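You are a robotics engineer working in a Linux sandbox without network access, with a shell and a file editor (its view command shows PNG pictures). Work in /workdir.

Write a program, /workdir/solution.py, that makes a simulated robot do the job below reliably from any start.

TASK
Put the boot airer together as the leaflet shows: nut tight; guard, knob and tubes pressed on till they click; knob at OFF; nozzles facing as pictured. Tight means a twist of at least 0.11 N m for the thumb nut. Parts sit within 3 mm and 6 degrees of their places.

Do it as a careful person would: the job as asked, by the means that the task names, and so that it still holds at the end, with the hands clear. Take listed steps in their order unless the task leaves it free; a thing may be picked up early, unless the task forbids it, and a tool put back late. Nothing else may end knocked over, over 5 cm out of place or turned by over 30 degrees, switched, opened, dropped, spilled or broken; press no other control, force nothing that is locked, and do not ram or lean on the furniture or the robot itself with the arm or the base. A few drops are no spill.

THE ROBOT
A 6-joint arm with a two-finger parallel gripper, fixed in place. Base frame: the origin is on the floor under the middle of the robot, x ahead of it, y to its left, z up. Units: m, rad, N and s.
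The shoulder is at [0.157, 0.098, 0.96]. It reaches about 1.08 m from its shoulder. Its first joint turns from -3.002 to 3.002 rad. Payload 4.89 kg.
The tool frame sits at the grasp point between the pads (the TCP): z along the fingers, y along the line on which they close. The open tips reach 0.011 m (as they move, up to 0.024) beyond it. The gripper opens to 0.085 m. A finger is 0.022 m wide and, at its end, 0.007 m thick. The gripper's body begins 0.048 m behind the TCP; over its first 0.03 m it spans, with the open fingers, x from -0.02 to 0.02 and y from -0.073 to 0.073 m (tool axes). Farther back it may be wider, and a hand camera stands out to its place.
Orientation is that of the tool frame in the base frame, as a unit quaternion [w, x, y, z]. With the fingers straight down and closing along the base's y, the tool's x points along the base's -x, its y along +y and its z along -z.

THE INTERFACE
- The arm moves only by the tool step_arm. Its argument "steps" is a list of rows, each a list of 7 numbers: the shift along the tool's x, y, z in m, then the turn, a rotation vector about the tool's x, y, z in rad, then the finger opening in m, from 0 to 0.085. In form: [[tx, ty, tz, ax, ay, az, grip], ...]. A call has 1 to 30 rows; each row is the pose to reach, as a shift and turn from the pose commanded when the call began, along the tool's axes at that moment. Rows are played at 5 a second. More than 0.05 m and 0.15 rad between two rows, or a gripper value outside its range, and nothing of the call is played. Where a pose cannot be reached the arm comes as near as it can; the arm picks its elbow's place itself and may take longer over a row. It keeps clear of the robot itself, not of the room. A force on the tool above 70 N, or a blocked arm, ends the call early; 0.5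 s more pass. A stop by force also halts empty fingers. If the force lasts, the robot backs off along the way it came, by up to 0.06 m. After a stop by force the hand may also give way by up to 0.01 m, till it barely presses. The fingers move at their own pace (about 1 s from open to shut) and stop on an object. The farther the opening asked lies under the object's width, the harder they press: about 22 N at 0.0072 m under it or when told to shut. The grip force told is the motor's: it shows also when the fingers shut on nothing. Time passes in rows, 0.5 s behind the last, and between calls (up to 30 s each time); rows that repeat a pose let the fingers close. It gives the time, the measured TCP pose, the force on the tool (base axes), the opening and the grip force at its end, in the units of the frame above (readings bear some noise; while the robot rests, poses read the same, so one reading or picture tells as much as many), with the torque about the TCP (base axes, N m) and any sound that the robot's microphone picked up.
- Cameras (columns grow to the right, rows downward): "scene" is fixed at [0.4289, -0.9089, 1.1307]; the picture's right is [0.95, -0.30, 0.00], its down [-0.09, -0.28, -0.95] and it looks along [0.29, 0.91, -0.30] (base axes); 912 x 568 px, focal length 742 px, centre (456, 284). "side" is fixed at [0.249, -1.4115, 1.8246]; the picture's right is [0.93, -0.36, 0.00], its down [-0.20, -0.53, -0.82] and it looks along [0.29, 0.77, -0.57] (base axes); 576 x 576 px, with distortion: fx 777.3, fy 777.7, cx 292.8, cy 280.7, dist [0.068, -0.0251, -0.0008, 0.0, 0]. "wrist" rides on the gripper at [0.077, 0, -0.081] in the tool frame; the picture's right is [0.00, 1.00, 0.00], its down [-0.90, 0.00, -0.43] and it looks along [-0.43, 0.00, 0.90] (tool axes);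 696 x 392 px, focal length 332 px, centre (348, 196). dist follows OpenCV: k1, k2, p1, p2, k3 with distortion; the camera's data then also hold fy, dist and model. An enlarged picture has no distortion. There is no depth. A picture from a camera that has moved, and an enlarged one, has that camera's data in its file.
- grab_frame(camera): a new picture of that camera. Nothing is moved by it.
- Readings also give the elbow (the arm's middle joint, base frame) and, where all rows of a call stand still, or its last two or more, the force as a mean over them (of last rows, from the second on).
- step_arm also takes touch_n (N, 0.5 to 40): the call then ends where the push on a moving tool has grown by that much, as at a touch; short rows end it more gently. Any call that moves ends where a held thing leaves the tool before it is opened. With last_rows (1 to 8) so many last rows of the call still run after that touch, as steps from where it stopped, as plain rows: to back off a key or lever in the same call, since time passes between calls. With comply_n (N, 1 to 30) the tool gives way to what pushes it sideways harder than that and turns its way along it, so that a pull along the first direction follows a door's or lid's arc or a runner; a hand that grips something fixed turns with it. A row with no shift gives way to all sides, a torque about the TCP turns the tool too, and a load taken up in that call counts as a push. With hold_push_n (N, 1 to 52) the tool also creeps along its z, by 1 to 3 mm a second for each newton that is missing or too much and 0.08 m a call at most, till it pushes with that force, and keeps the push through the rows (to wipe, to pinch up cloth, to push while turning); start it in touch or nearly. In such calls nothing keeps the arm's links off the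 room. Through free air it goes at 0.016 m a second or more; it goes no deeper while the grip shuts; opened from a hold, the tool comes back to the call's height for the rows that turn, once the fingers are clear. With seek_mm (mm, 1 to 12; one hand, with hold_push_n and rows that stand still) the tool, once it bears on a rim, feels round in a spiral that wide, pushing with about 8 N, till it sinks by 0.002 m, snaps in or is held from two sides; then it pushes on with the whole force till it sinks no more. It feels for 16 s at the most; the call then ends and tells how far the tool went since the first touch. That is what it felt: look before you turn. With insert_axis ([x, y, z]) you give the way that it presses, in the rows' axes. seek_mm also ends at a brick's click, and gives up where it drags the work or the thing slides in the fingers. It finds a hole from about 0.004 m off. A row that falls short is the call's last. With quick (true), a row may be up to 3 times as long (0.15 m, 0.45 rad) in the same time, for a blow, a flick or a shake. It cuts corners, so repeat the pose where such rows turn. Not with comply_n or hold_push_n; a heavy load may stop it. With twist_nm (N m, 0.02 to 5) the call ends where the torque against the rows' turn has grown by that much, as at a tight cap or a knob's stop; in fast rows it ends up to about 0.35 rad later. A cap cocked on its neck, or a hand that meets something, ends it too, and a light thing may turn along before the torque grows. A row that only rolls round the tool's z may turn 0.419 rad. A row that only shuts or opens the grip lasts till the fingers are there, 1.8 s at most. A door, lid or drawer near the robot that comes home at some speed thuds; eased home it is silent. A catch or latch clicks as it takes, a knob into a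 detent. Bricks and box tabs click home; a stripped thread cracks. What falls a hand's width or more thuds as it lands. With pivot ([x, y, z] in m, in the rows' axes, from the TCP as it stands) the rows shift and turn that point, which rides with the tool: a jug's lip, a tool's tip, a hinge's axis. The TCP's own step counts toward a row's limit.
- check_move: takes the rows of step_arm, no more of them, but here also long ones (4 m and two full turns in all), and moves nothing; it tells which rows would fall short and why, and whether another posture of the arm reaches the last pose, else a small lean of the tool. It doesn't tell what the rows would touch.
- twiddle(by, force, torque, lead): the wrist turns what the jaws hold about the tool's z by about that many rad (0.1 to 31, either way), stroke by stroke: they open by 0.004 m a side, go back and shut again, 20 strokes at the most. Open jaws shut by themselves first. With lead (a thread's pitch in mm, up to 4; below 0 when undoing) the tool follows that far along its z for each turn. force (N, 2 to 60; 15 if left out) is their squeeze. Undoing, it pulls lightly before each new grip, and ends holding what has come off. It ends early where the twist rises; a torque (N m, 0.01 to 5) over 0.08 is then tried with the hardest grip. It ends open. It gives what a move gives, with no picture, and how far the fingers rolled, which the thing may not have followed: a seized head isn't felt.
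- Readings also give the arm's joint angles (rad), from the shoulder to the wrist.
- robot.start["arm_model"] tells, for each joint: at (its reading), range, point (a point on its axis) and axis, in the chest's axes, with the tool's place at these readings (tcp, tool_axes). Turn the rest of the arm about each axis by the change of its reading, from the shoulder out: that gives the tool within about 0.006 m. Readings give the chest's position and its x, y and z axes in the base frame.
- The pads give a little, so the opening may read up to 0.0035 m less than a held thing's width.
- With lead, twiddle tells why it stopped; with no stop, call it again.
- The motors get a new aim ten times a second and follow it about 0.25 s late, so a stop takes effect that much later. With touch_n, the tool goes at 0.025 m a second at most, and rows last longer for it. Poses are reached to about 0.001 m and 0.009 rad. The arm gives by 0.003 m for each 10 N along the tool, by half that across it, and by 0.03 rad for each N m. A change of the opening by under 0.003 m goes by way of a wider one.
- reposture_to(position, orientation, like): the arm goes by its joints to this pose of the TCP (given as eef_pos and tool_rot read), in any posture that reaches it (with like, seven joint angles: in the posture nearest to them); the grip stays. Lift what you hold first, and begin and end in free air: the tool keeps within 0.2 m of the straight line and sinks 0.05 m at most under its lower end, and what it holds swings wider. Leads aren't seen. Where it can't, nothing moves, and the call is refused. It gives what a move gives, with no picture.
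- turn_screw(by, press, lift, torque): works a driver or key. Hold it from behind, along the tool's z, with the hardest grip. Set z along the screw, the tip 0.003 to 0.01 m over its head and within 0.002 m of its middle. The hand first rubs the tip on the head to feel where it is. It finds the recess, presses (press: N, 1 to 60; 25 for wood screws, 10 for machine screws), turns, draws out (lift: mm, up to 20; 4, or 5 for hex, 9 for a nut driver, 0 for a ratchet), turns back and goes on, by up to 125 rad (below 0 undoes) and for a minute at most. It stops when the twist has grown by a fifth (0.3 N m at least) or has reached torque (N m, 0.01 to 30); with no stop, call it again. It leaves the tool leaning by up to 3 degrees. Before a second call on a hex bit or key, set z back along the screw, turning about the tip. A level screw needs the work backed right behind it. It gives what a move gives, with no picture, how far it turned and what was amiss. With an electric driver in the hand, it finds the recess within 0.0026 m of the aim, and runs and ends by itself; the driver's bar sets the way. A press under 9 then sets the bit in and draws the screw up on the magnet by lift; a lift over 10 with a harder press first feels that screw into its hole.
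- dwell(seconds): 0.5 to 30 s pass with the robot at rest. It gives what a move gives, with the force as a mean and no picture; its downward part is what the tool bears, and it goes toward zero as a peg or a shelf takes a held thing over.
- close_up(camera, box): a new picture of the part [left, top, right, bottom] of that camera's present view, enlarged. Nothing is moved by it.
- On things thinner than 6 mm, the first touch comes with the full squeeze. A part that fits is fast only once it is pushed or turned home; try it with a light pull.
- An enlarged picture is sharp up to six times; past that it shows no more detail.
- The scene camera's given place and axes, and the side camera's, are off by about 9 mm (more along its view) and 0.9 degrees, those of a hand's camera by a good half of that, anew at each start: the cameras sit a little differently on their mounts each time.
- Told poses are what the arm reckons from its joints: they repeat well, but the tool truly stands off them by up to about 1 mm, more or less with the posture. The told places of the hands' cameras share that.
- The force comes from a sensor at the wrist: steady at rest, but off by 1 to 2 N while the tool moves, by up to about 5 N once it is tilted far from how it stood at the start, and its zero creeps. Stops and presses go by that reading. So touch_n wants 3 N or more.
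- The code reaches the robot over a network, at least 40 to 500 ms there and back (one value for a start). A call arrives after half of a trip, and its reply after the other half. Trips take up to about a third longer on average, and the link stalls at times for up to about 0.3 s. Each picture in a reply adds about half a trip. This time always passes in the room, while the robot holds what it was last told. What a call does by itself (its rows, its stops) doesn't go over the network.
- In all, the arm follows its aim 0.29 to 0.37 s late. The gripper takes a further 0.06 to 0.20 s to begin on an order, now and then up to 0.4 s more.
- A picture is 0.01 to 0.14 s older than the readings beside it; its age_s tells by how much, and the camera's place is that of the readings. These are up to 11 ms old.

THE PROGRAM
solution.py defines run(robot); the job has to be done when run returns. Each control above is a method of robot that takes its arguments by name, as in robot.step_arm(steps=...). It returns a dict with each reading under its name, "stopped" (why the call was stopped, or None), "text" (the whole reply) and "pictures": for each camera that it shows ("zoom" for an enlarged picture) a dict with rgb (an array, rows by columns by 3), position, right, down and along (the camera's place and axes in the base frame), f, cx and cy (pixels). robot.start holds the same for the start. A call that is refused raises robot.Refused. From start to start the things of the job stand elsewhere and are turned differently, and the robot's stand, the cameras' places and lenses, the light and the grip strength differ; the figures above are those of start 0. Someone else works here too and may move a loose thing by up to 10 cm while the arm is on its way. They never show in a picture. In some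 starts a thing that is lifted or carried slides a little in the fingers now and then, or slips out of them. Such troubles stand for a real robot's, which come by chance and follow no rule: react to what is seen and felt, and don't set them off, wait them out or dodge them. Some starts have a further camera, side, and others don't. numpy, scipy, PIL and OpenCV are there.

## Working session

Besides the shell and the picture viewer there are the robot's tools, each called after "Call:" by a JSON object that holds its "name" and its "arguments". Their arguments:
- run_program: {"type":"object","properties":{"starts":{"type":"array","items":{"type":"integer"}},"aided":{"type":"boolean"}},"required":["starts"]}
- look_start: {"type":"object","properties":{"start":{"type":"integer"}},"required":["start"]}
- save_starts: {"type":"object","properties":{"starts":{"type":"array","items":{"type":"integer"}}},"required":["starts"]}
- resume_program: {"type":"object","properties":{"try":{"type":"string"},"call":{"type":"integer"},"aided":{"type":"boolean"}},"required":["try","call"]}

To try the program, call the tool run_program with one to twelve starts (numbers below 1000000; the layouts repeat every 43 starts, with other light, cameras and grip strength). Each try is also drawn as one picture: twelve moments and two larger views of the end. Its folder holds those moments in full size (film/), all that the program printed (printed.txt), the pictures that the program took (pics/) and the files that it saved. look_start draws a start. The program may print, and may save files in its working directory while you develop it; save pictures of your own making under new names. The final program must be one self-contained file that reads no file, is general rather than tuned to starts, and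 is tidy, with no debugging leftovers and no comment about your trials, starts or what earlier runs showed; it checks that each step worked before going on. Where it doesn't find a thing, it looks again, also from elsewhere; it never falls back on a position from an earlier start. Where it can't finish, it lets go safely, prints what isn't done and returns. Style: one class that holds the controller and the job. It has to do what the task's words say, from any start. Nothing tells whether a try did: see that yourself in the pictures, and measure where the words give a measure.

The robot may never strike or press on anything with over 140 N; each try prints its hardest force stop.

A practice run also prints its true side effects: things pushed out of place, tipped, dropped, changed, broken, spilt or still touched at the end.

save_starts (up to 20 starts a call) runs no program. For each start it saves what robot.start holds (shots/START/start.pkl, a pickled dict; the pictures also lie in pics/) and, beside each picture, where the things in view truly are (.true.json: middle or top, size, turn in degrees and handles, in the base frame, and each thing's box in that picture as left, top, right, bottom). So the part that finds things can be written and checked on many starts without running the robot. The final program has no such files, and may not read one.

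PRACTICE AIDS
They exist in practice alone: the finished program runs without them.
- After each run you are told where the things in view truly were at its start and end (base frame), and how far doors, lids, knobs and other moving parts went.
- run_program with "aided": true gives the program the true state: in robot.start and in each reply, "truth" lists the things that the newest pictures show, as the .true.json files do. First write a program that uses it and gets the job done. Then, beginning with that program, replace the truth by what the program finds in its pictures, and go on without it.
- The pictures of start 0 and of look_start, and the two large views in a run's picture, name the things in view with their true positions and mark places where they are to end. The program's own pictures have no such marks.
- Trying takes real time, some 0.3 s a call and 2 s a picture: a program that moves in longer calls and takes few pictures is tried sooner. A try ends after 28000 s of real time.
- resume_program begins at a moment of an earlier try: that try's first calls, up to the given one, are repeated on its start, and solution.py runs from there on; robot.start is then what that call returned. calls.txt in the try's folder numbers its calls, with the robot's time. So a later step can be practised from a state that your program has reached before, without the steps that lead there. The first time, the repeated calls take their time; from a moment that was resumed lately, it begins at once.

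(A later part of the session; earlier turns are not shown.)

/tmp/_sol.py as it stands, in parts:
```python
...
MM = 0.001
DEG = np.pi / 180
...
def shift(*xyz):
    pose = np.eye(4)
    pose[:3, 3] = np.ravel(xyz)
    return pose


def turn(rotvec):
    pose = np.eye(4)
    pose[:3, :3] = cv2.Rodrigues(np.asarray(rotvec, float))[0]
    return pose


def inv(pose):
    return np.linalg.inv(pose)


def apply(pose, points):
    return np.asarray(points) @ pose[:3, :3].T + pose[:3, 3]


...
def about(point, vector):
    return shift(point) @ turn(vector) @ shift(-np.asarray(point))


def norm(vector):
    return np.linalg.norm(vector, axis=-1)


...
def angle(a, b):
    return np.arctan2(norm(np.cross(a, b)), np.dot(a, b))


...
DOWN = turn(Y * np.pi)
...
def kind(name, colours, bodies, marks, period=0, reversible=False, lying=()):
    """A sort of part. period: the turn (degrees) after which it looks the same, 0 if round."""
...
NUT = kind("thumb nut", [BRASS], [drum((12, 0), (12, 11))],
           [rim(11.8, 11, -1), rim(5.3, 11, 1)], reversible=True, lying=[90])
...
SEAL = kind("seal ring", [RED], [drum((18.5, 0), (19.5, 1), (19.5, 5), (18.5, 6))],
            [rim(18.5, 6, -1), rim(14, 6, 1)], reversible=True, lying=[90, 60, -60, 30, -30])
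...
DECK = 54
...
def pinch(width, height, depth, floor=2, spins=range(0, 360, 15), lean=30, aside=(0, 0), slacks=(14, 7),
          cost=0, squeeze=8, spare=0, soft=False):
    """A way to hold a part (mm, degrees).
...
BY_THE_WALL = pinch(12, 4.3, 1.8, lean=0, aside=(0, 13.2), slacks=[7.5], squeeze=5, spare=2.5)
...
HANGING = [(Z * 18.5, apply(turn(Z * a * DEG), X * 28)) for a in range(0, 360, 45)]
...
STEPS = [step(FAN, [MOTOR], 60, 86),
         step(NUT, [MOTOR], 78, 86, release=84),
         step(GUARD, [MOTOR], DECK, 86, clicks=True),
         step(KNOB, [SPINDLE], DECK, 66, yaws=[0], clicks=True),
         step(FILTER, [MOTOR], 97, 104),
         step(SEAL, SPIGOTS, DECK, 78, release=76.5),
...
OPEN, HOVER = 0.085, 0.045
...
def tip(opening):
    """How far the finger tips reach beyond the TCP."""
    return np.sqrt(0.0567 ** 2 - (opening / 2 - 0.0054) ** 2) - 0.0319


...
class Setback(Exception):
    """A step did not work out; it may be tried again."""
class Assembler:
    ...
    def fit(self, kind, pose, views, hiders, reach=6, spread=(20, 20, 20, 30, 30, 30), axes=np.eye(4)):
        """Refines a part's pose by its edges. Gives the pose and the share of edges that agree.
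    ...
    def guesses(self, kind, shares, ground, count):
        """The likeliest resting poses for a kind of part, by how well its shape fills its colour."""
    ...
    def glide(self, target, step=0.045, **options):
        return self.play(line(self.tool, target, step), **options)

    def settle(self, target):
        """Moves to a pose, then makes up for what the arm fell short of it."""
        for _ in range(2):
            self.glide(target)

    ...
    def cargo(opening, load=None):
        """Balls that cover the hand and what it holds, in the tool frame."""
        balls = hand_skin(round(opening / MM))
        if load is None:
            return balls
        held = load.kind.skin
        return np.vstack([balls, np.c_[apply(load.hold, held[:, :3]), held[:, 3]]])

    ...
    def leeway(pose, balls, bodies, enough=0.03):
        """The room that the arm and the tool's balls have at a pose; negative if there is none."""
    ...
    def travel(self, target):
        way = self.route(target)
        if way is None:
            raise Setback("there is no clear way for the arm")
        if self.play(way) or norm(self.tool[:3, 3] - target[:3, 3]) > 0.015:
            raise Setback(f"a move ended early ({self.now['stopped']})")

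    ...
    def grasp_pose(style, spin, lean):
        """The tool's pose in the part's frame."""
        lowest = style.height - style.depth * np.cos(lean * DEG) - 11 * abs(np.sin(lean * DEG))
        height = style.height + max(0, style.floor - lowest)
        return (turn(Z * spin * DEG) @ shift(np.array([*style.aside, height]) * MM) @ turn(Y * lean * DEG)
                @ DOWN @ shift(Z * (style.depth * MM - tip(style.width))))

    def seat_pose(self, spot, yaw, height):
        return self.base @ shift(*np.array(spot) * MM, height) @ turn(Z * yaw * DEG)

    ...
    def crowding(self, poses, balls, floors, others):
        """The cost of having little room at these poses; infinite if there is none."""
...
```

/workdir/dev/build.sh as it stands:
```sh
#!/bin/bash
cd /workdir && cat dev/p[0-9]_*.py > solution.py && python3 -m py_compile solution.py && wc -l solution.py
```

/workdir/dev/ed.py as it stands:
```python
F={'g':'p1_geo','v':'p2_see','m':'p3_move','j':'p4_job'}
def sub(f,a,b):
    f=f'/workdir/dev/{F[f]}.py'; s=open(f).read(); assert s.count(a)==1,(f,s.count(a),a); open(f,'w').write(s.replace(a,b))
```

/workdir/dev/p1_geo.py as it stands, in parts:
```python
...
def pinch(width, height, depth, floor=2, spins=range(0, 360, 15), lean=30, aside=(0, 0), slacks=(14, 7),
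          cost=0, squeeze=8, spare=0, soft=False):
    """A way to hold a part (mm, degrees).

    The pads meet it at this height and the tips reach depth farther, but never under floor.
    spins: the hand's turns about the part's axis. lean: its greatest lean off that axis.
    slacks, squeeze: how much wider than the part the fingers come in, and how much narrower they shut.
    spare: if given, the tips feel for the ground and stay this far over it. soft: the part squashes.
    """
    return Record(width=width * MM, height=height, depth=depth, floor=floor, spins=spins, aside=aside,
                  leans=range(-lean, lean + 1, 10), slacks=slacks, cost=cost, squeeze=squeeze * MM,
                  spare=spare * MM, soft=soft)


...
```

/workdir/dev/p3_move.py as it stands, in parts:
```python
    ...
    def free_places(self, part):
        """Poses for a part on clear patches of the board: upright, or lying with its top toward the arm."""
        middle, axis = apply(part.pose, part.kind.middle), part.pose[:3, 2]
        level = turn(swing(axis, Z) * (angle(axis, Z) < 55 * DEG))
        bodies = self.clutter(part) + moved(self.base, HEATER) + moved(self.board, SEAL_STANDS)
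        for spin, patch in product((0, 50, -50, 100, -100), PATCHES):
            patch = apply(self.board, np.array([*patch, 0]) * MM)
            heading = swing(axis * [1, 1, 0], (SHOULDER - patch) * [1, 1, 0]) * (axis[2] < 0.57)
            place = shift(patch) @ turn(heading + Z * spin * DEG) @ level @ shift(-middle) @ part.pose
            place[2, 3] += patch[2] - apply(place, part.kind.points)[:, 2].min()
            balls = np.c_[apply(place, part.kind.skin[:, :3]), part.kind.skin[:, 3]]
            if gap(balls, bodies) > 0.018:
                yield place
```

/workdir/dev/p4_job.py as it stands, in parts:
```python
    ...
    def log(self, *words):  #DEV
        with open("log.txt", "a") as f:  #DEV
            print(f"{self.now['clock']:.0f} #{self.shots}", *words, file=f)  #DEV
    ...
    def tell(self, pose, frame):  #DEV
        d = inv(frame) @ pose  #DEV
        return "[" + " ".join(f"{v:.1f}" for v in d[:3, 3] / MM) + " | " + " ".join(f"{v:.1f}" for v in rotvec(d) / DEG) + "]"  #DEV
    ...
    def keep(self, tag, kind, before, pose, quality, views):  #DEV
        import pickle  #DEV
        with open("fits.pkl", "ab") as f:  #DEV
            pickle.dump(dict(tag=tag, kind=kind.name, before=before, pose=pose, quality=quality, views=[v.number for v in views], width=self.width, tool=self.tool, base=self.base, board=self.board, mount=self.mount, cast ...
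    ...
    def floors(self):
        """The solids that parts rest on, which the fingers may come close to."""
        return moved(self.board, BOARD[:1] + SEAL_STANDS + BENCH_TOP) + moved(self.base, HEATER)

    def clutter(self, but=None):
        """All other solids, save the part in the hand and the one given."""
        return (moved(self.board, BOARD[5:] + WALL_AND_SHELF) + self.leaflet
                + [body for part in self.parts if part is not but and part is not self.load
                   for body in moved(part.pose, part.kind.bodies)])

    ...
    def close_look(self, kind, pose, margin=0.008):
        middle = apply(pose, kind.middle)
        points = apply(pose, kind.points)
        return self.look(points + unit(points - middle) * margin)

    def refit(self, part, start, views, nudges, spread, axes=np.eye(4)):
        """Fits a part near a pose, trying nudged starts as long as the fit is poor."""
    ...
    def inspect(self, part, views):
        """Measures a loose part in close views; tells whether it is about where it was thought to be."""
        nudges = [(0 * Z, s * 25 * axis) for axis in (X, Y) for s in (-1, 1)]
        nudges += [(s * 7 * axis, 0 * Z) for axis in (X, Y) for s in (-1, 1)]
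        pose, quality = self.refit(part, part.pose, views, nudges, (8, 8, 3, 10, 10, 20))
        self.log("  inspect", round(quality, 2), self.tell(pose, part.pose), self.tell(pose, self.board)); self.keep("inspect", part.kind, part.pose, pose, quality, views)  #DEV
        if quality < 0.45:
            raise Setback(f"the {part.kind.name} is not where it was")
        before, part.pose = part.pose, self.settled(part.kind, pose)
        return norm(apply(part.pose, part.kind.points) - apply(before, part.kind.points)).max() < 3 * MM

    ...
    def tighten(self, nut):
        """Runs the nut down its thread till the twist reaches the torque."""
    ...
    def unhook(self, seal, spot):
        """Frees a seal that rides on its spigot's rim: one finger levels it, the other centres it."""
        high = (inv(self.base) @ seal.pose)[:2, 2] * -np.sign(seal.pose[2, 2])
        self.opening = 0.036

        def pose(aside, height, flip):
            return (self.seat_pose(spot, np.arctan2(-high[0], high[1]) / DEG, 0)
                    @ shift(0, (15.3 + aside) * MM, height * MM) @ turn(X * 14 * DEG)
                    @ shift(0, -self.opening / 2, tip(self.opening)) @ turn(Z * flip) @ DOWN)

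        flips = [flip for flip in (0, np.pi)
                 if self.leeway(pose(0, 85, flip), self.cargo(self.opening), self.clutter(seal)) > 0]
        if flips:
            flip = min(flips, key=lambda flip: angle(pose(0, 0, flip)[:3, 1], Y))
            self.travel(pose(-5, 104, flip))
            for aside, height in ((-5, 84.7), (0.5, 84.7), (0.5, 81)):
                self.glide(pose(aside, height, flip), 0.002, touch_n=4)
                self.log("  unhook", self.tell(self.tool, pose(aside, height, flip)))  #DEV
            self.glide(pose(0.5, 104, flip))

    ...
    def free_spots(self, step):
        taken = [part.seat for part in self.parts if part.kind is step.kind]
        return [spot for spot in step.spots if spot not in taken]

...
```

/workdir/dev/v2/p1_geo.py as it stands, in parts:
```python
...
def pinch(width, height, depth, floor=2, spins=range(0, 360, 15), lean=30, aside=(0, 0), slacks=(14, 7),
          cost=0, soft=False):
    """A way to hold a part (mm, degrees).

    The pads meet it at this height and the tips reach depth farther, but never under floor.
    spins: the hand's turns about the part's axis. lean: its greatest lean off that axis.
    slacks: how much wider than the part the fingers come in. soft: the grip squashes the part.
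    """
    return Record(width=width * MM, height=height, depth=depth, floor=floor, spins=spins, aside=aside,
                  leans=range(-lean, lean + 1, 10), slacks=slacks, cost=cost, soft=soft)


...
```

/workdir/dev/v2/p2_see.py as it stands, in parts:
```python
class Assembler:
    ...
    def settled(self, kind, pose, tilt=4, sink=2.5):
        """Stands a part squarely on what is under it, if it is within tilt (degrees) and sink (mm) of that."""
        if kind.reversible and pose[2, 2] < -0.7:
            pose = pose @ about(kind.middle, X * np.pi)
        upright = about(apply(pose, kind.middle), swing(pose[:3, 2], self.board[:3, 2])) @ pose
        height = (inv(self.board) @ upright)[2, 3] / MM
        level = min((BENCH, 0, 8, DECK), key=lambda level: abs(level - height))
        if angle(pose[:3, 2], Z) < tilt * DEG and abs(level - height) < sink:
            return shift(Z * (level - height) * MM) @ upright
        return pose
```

View /tmp/m.png

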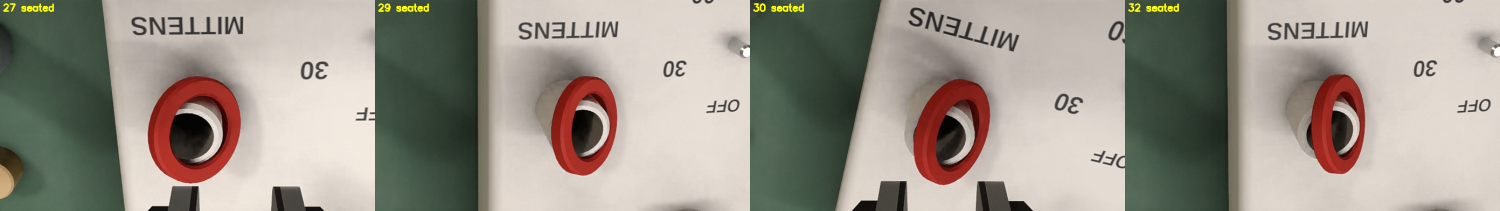

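```bash
cd /workdir; export OMP_NUM_THREADS=1
cat > /tmp/e.py <<'E'
exec(open('/workdir/dev/ed.py').read())
sub('g','squeeze=8, spare=0, soft=False','squeeze=8, soft=False')
sub('g','''    spare: if given, the tips feel for the ground and stay this far over it. soft: the part squashes.
''','''    soft: the grip squashes the part.
''')
sub('g''' squeeze=squeeze * MM,
                  spare=spare * MM, soft=soft)'''[:1],''' squeeze=squeeze * MM,
                  spare=spare * MM, soft=soft)''',''' squeeze=squeeze * MM, soft=soft)''')
sub('g','pinch(12, 4.3, 1.8, lean=0, aside=(0, 13.2), slacks=[7.5], squeeze=5, spare=2.5)','pinch(12, 4, 2.5, 1.5, spins=range(0, 360, 30), lean=0, aside=(0, 13.2), slacks=[7.5])')
sub('g','release=76.5','release=77.5')
sub('j','''        touched = self.glide(grasp @ shift(Z * 3 * style.spare), 0.004 if style.spare else 0.005, touch_n=5)
        beyond = touched * ((inv(grasp) @ self.tool)[2, 3] - style.spare)
        if beyond < -2.5 * MM:
''','''        if self.glide(grasp, 0.005, touch_n=5) and norm(self.tool[:3, 3] - grasp[:3, 3]) > 2.5 * MM:
''')
sub('j','''        if style.spare:
            self.settle(grasp @ shift(Z * beyond))
''','')
sub('m','''    @staticmethod
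    def frames(part):''','''    def frames(self, part):''')
sub('m','else frame[0, :2]','else self.board[:3, 0] @ frame[:3, :2]')
s=open('/workdir/dev/p4_job.py').read()
a=s.index('    def unhook'); b=s.index('    def push_down')
s=s[:a]+'''    def clings(self, seal):
        """Tells whether a seal that was let go still hangs on the finger that was inside it."""
        start = self.tool @ shift(-Y * 3.5 * MM) @ seal.hold
        view = self.close_look(SEAL, start, 0.012)
        nudges = [(0 * Z, s * 18 * self.tool[:3, n]) for n in (0, 1) for s in (-1, 1)]
        pose, quality = self.refit(seal, start, [view], nudges, (3, 4, 3, 12, 12, 10))
        self.log("  clings", round(quality, 2), self.tell(pose, start)); self.keep("clings", SEAL, start, pose, quality, [view])  #DEV
        return quality > 0.45 and norm(pose[:3, 3] - start[:3, 3]) < 0.012

    def shed(self, seal, spot):
        """Wipes a clinging seal off against a bare spigot, so that it comes to lie on the deck."""
        def cost(pose):
            x, y, _ = np.abs(apply(inv(self.base) @ pose, -Y * 0.022)) / MM
            return (self.crowding([pose, pose @ shift(-Y * 0.012)], self.cargo(self.opening, seal),
                                  self.floors(), self.clutter(seal))
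                    + max(0, x - 70, y - 140) + angle(pose[:3, 1], Y))

        start = min((self.seat_pose(spot, yaw, (DECK + 2) * MM) @ shift(Y * 0.042)
                     @ self.grasp_pose(BY_THE_WALL, 0, 0) for yaw in range(15, 360, 30)), key=cost)
        above = start @ shift(0, -0.01, -HOVER)
        for stroke in (0.011, 0.013, 0.012):
            self.travel(start @ shift(-Z * HOVER))
            self.glide(start, 0.005, touch_n=5)
            self.glide(self.tool @ shift(-Y * stroke), 0.002, touch_n=12)
            self.glide(self.tool @ shift(-Z * HOVER), 0.02)
            if not self.clings(seal):
                break

    def unhook(self, seal, spot):
        """Frees a seal that rides on its spigot's rim: one finger levels it, the other centres it."""
        high = (inv(self.base) @ seal.pose)[:2, 2] * -np.sign(seal.pose[2, 2])
        frame = self.seat_pose(spot, np.arctan2(-high[0], high[1]) / DEG, 0)
        crest = max(apply(inv(frame) @ seal.pose, SEAL.points), key=lambda point: point[2])[1] / MM
        first = min(crest - 1.5, 11)

        def pose(out, height, flip):
            return (frame @ shift(0, out * MM, height * MM) @ turn(X * 14 * DEG)
                    @ shift(0, -self.opening / 2, tip(self.opening)) @ turn(Z * flip) @ DOWN)

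        self.opening = 0.042
        balls, others = self.cargo(self.opening), self.clutter(seal)
        flips = [flip for flip in (0, np.pi) if self.leeway(pose(first, 85, flip), balls, others) > 0]
        if flips:
            flip = min(flips, key=lambda flip: angle(pose(0, 0, flip)[:3, 1], Y))
            self.travel(pose(first, 104, flip))
            for self.opening, out, height in ((0.042, first + 2, 84.7), (0.036, 15.8, 84.7), (0.036, 15.8, 81)):
                self.glide(pose(out, height, flip), 0.002, touch_n=4)
                self.log("  unhook", self.tell(self.tool, pose(out, height, flip))); self.close_look(SEAL, seal.pose, .02)  #DEV
            self.glide(pose(out, 104, flip))

'''+s[b:]
s=s.replace("        above = start @ shift(0, -0.01, -HOVER)\n","")
open('/workdir/dev/p4_job.py','w').write(s)
sub('j','''        if part.kind is NUT:
            self.tighten(part)
''','''        if part.kind is NUT:
            self.tighten(part)
        if part.kind is SEAL and self.clings(part):
            self.shed(part, spot)
            raise Setback("the seal ring clung to a finger")
''')
sub('j','''        if quality < 0.45:
            raise Setback(f"the {part.kind.name} is not where it was")''','''        if quality < 0.45 or self.refit(part, pose, views[-1:], [], (1,) * 6)[1] < 0.3:
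            raise Setback(f"the {part.kind.name} is not where it was")''')
sub('v','''            seats = [self.seat_pose(spot, (step.yaws or [0])[0], height) for step in STEPS if step.kind is kind
                     for spot in self.free_spots(step) for height in (step.seat, step.mouth - 3 * MM)]
            for guess in self.guesses(kind, shares, ground, wanted) + seats if wanted else []:
''','''            for guess in self.guesses(kind, shares, ground, wanted) + self.perches(kind) if wanted else []:
''')
sub('v','''    def aim_knob(''','''    def perches(self, kind):
        """Poses in which a part may have been left on or over one of its free spots."""
        step = next(step for step in STEPS if step.kind is kind)
        nudges = [(0 * Z, 0 * Z), (Z * ((step.mouth - step.seat) / MM - 3), 0 * Z)] + HANGING * (kind is SEAL)
        return [nudged(kind, self.seat_pose(spot, (step.yaws or [0])[0], step.seat), *nudge)
                for nudge in nudges for spot in self.free_spots(step)]

    def aim_knob(''')
sub('g','''def tube(name''','''def nudged(kind, pose, way, spin):
    """A part's pose, shifted (mm) and turned about its middle (degrees)."""
    return shift(way * MM) @ about(apply(pose, kind.middle), spin * DEG) @ pose


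def tube(name''')
sub('j','''        for way, spin in [(0 * Z, 0 * Z), *nudges]:
            pose = shift(way * MM) @ about(middle, spin * DEG) @ start
            pose, quality = self.fit(kind, pose, views''','''        for nudge in [(0 * Z, 0 * Z), *nudges]:
            pose, quality = self.fit(kind, nudged(kind, start, *nudge), views''')
sub('v','pose[2, 2] < -0.7','pose[2, 2] < 0')
sub('m','(angle(axis, Z) < 55 * DEG))','(angle(axis, Z) < 55 * DEG or part.kind.height < 0.02))')
E
python3 /tmp/e.py; bash dev/build.sh; for r in runs/013_start*; do awk '/ plan /{p=$4} /  hold/ && p=="thumb"{print FILENAME,$0}' $r/log.txt | cut -c10-; done; cat dev/t_find.py dev/io_.py
```

```text
1530 solution.py
start0/log.txt 167 #37   hold 0.44 [-3.6 1.7 19.2 | 1.0 -11.7 0.3] 0.0256
start0/log.txt 169 #38   hold 0.68 [-6.3 -9.1 -19.5 | -10.3 20.6 -4.9] 0.0256
start1/log.txt 121 #25   hold 0.77 [0.4 0.0 0.5 | -0.3 0.4 0.0] 0.0248
start10/log.txt 124 #23   hold 0.81 [-0.5 -0.1 -0.3 | -0.5 0.9 0.0] 0.0232
start13/log.txt 109 #24   hold 0.72 [-0.9 -0.4 -0.4 | -0.0 0.2 -0.0] 0.0248
start14/log.txt 121 #24   hold 0.87 [0.3 -0.2 0.5 | -0.3 0.5 0.1] 0.0232
start18/log.txt 124 #23   hold 0.83 [0.3 0.2 0.7 | 0.3 0.8 0.0] 0.025
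start2/log.txt 124 #23   hold 0.86 [-0.2 -0.3 0.6 | -0.7 0.6 0.0] 0.0244
start5/log.txt 126 #24   hold 0.85 [0.1 0.7 0.4 | -0.2 0.5 -0.0] 0.0231
start6/log.txt 178 #35   hold 0.53 [-2.6 1.6 -2.3 | 3.4 13.6 -0.1] 0.0232
start6/log.txt 180 #36   hold 0.64 [3.2 -1.8 3.6 | -3.6 -13.5 -0.1] 0.0232
start7/log.txt 117 #24   hold 0.9 [0.2 0.1 0.7 | 0.2 0.7 -0.0] 0.0232
start8/log.txt 156 #35   hold 0.75 [-0.1 0.2 0.8 | -0.2 0.8 0.0] 0.025
start9/log.txt 115 #23   hold 0.8 [0.5 0.4 1.1 | 0.1 0.5 -0.0] 0.0231
exec(open('/workdir/dev/off.py').read())
for s in STARTS[int(sys.argv[1])::2]:
    t=time.time(); a,V=world(s); print(s,len(a.parts),'leaflet' if a.L is None else '',f'{time.time()-t:.0f}s',compare(a,truth(s)),[k.name for k,n in STOCK if sum(p.kind is k for p in a.parts)<n],flush=True)
    pickle.dump((a.base,a.L,[(p.kind.name,p.pose) for p in a.parts]),open(f'/tmp/w{s}.pkl','wb'))
import json,glob,numpy as np,cv2,re
def load(f):
    d=json.load(open(f[:-4]+'.json'))
    for k in ('position','right','down','along'): d[k]=np.array(d[k])
    d['rgb']=cv2.imread(f)[:,:,::-1].copy(); d['file']=f
    return d
def pics(run,pat='*zoom'): return [load(f) for f in sorted(glob.glob(f'/workdir/runs/{run}/pics/{pat}.png'),key=lambda f:int(f.split('/')[-1].split('_')[0]))]
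def truth(i):
    T={}
    for f in glob.glob(f'/workdir/shots/{i}/pics/*.true.json'):
        for t in json.load(open(f))['things']: T[(t['name'],tuple(t['centre']))]=t
    return list(T.values())  File "/tmp/e.py", line 8
    spare=spare * MM, soft=soft)''',''' squeeze=squeeze * MM, soft=soft)''')
                               ^
SyntaxError: unmatched ')'
```

```bash
cd /workdir; cat /tmp/e.py; ls; ls dev; cat dev/build.sh
```

```text
exec(open('/workdir/dev/ed.py').read())
sub('g','squeeze=8, spare=0, soft=False','squeeze=8, soft=False')
sub('g','''    spare: if given, the tips feel for the ground and stay this far over it. soft: the part squashes.
''','''    soft: the grip squashes the part.
''')
sub('g''' squeeze=squeeze * MM,
                  spare=spare * MM, soft=soft)'''[:1],''' squeeze=squeeze * MM,
                  spare=spare * MM, soft=soft)''',''' squeeze=squeeze * MM, soft=soft)''')
sub('g','pinch(12, 4.3, 1.8, lean=0, aside=(0, 13.2), slacks=[7.5], squeeze=5, spare=2.5)','pinch(12, 4, 2.5, 1.5, spins=range(0, 360, 30), lean=0, aside=(0, 13.2), slacks=[7.5])')
sub('g','release=76.5','release=77.5')
sub('j','''        touched = self.glide(grasp @ shift(Z * 3 * style.spare), 0.004 if style.spare else 0.005, touch_n=5)
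        beyond = touched * ((inv(grasp) @ self.tool)[2, 3] - style.spare)
        if beyond < -2.5 * MM:
''','''        if self.glide(grasp, 0.005, touch_n=5) and norm(self.tool[:3, 3] - grasp[:3, 3]) > 2.5 * MM:
''')
sub('j','''        if style.spare:
            self.settle(grasp @ shift(Z * beyond))
''','')
sub('m','''    @staticmethod
    def frames(part):''','''    def frames(self, part):''')
sub('m','else frame[0, :2]','else self.board[:3, 0] @ frame[:3, :2]')
s=open('/workdir/dev/p4_job.py').read()
a=s.index('    def unhook'); b=s.index('    def push_down')
s=s[:a]+'''    def clings(self, seal):
        """Tells whether a seal that was let go still hangs on the finger that was inside it."""
        start = self.tool @ shift(-Y * 3.5 * MM) @ seal.hold
        view = self.close_look(SEAL, start, 0.012)
        nudges = [(0 * Z, s * 18 * self.tool[:3, n]) for n in (0, 1) for s in (-1, 1)]
        pose, quality = self.refit(seal, start, [view], nudges, (3, 4, 3, 12, 12, 10))
        self.log("  clings", round(quality, 2), self.tell(pose, start)); self.keep("clings", SEAL, start, pose, quality, [view])  #DEV
        return quality > 0.45 and norm(pose[:3, 3] - start[:3, 3]) < 0.012

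    def shed(self, seal, spot):
        """Wipes a clinging seal off against a bare spigot, so that it comes to lie on the deck."""
        def cost(pose):
            x, y, _ = np.abs(apply(inv(self.base) @ pose, -Y * 0.022)) / MM
            return (self.crowding([pose, pose @ shift(-Y * 0.012)], self.cargo(self.opening, seal),
                                  self.floors(), self.clutter(seal))
                    + max(0, x - 70, y - 140) + angle(pose[:3, 1], Y))

        start = min((self.seat_pose(spot, yaw, (DECK + 2) * MM) @ shift(Y * 0.042)
                     @ self.grasp_pose(BY_THE_WALL, 0, 0) for yaw in range(15, 360, 30)), key=cost)
        above = start @ shift(0, -0.01, -HOVER)
        for stroke in (0.011, 0.013, 0.012):
            self.travel(start @ shift(-Z * HOVER))
            self.glide(start, 0.005, touch_n=5)
            self.glide(self.tool @ shift(-Y * stroke), 0.002, touch_n=12)
            self.glide(self.tool @ shift(-Z * HOVER), 0.02)
            if not self.clings(seal):
                break

    def unhook(self, seal, spot):
        """Frees a seal that rides on its spigot's rim: one finger levels it, the other centres it."""
        high = (inv(self.base) @ seal.pose)[:2, 2] * -np.sign(seal.pose[2, 2])
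        frame = self.seat_pose(spot, np.arctan2(-high[0], high[1]) / DEG, 0)
        crest = max(apply(inv(frame) @ seal.pose, SEAL.points), key=lambda point: point[2])[1] / MM
        first = min(crest - 1.5, 11)

        def pose(out, height, flip):
            return (frame @ shift(0, out * MM, height * MM) @ turn(X * 14 * DEG)
                    @ shift(0, -self.opening / 2, tip(self.opening)) @ turn(Z * flip) @ DOWN)

        self.opening = 0.042
        balls, others = self.cargo(self.opening), self.clutter(seal)
        flips = [flip for flip in (0, np.pi) if self.leeway(pose(first, 85, flip), balls, others) > 0]
        if flips:
            flip = min(flips, key=lambda flip: angle(pose(0, 0, flip)[:3, 1], Y))
            self.travel(pose(first, 104, flip))
            for self.opening, out, height in ((0.042, first + 2, 84.7), (0.036, 15.8, 84.7), (0.036, 15.8, 81)):
                self.glide(pose(out, height, flip), 0.002, touch_n=4)
                self.log("  unhook", self.tell(self.tool, pose(out, height, flip))); self.close_look(SEAL, seal.pose, .02)  #DEV
            self.glide(pose(out, 104, flip))

'''+s[b:]
s=s.replace("        above = start @ shift(0, -0.01, -HOVER)\n","")
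open('/workdir/dev/p4_job.py','w').write(s)
sub('j','''        if part.kind is NUT:
            self.tighten(part)
''','''        if part.kind is NUT:
            self.tighten(part)
        if part.kind is SEAL and self.clings(part):
            self.shed(part, spot)
            raise Setback("the seal ring clung to a finger")
''')
sub('j','''        if quality < 0.45:
            raise Setback(f"the {part.kind.name} is not where it was")''','''        if quality < 0.45 or self.refit(part, pose, views[-1:], [], (1,) * 6)[1] < 0.3:
            raise Setback(f"the {part.kind.name} is not where it was")''')
sub('v','''            seats = [self.seat_pose(spot, (step.yaws or [0])[0], height) for step in STEPS if step.kind is kind
                     for spot in self.free_spots(step) for height in (step.seat, step.mouth - 3 * MM)]
            for guess in self.guesses(kind, shares, ground, wanted) + seats if wanted else []:
''','''            for guess in self.guesses(kind, shares, ground, wanted) + self.perches(kind) if wanted else []:
''')
sub('v','''    def aim_knob(''','''    def perches(self, kind):
        """Poses in which a part may have been left on or over one of its free spots."""
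        step = next(step for step in STEPS if step.kind is kind)
        nudges = [(0 * Z, 0 * Z), (Z * ((step.mouth - step.seat) / MM - 3), 0 * Z)] + HANGING * (kind is SEAL)
        return [nudged(kind, self.seat_pose(spot, (step.yaws or [0])[0], step.seat), *nudge)
                for nudge in nudges for spot in self.free_spots(step)]

    def aim_knob(''')
sub('g','''def tube(name''','''def nudged(kind, pose, way, spin):
    """A part's pose, shifted (mm) and turned about its middle (degrees)."""
    return shift(way * MM) @ about(apply(pose, kind.middle), spin * DEG) @ pose


def tube(name''')
sub('j','''        for way, spin in [(0 * Z, 0 * Z), *nudges]:
            pose = shift(way * MM) @ about(middle, spin * DEG) @ start
            pose, quality = self.fit(kind, pose, views''','''        for nudge in [(0 * Z, 0 * Z), *nudges]:
            pose, quality = self.fit(kind, nudged(kind, start, *nudge), views''')
sub('v','pose[2, 2] < -0.7','pose[2, 2] < 0')
sub('m','(angle(axis, Z) < 55 * DEG))','(angle(axis, Z) < 55 * DEG or part.kind.height < 0.02))')
__pycache__
dev
pics
runs
shots
solution.py
start0
build.sh
cock.py
e1.py
ed.py
fake.py
hook.py
io_.py
lg.sh
lib0.py
mont.py
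off.py
p1_geo.py
p2_see.py
p3_move.py
p4_job.py
phase.py
rows.sh
seals.py
shape.py
shots.py
t_find.py
t_job.py
t_plan.py
v1
v2
#!/bin/bash
cd /workdir && cat dev/p[0-9]_*.py > solution.py && python3 -m py_compile solution.py && wc -l solution.py
```

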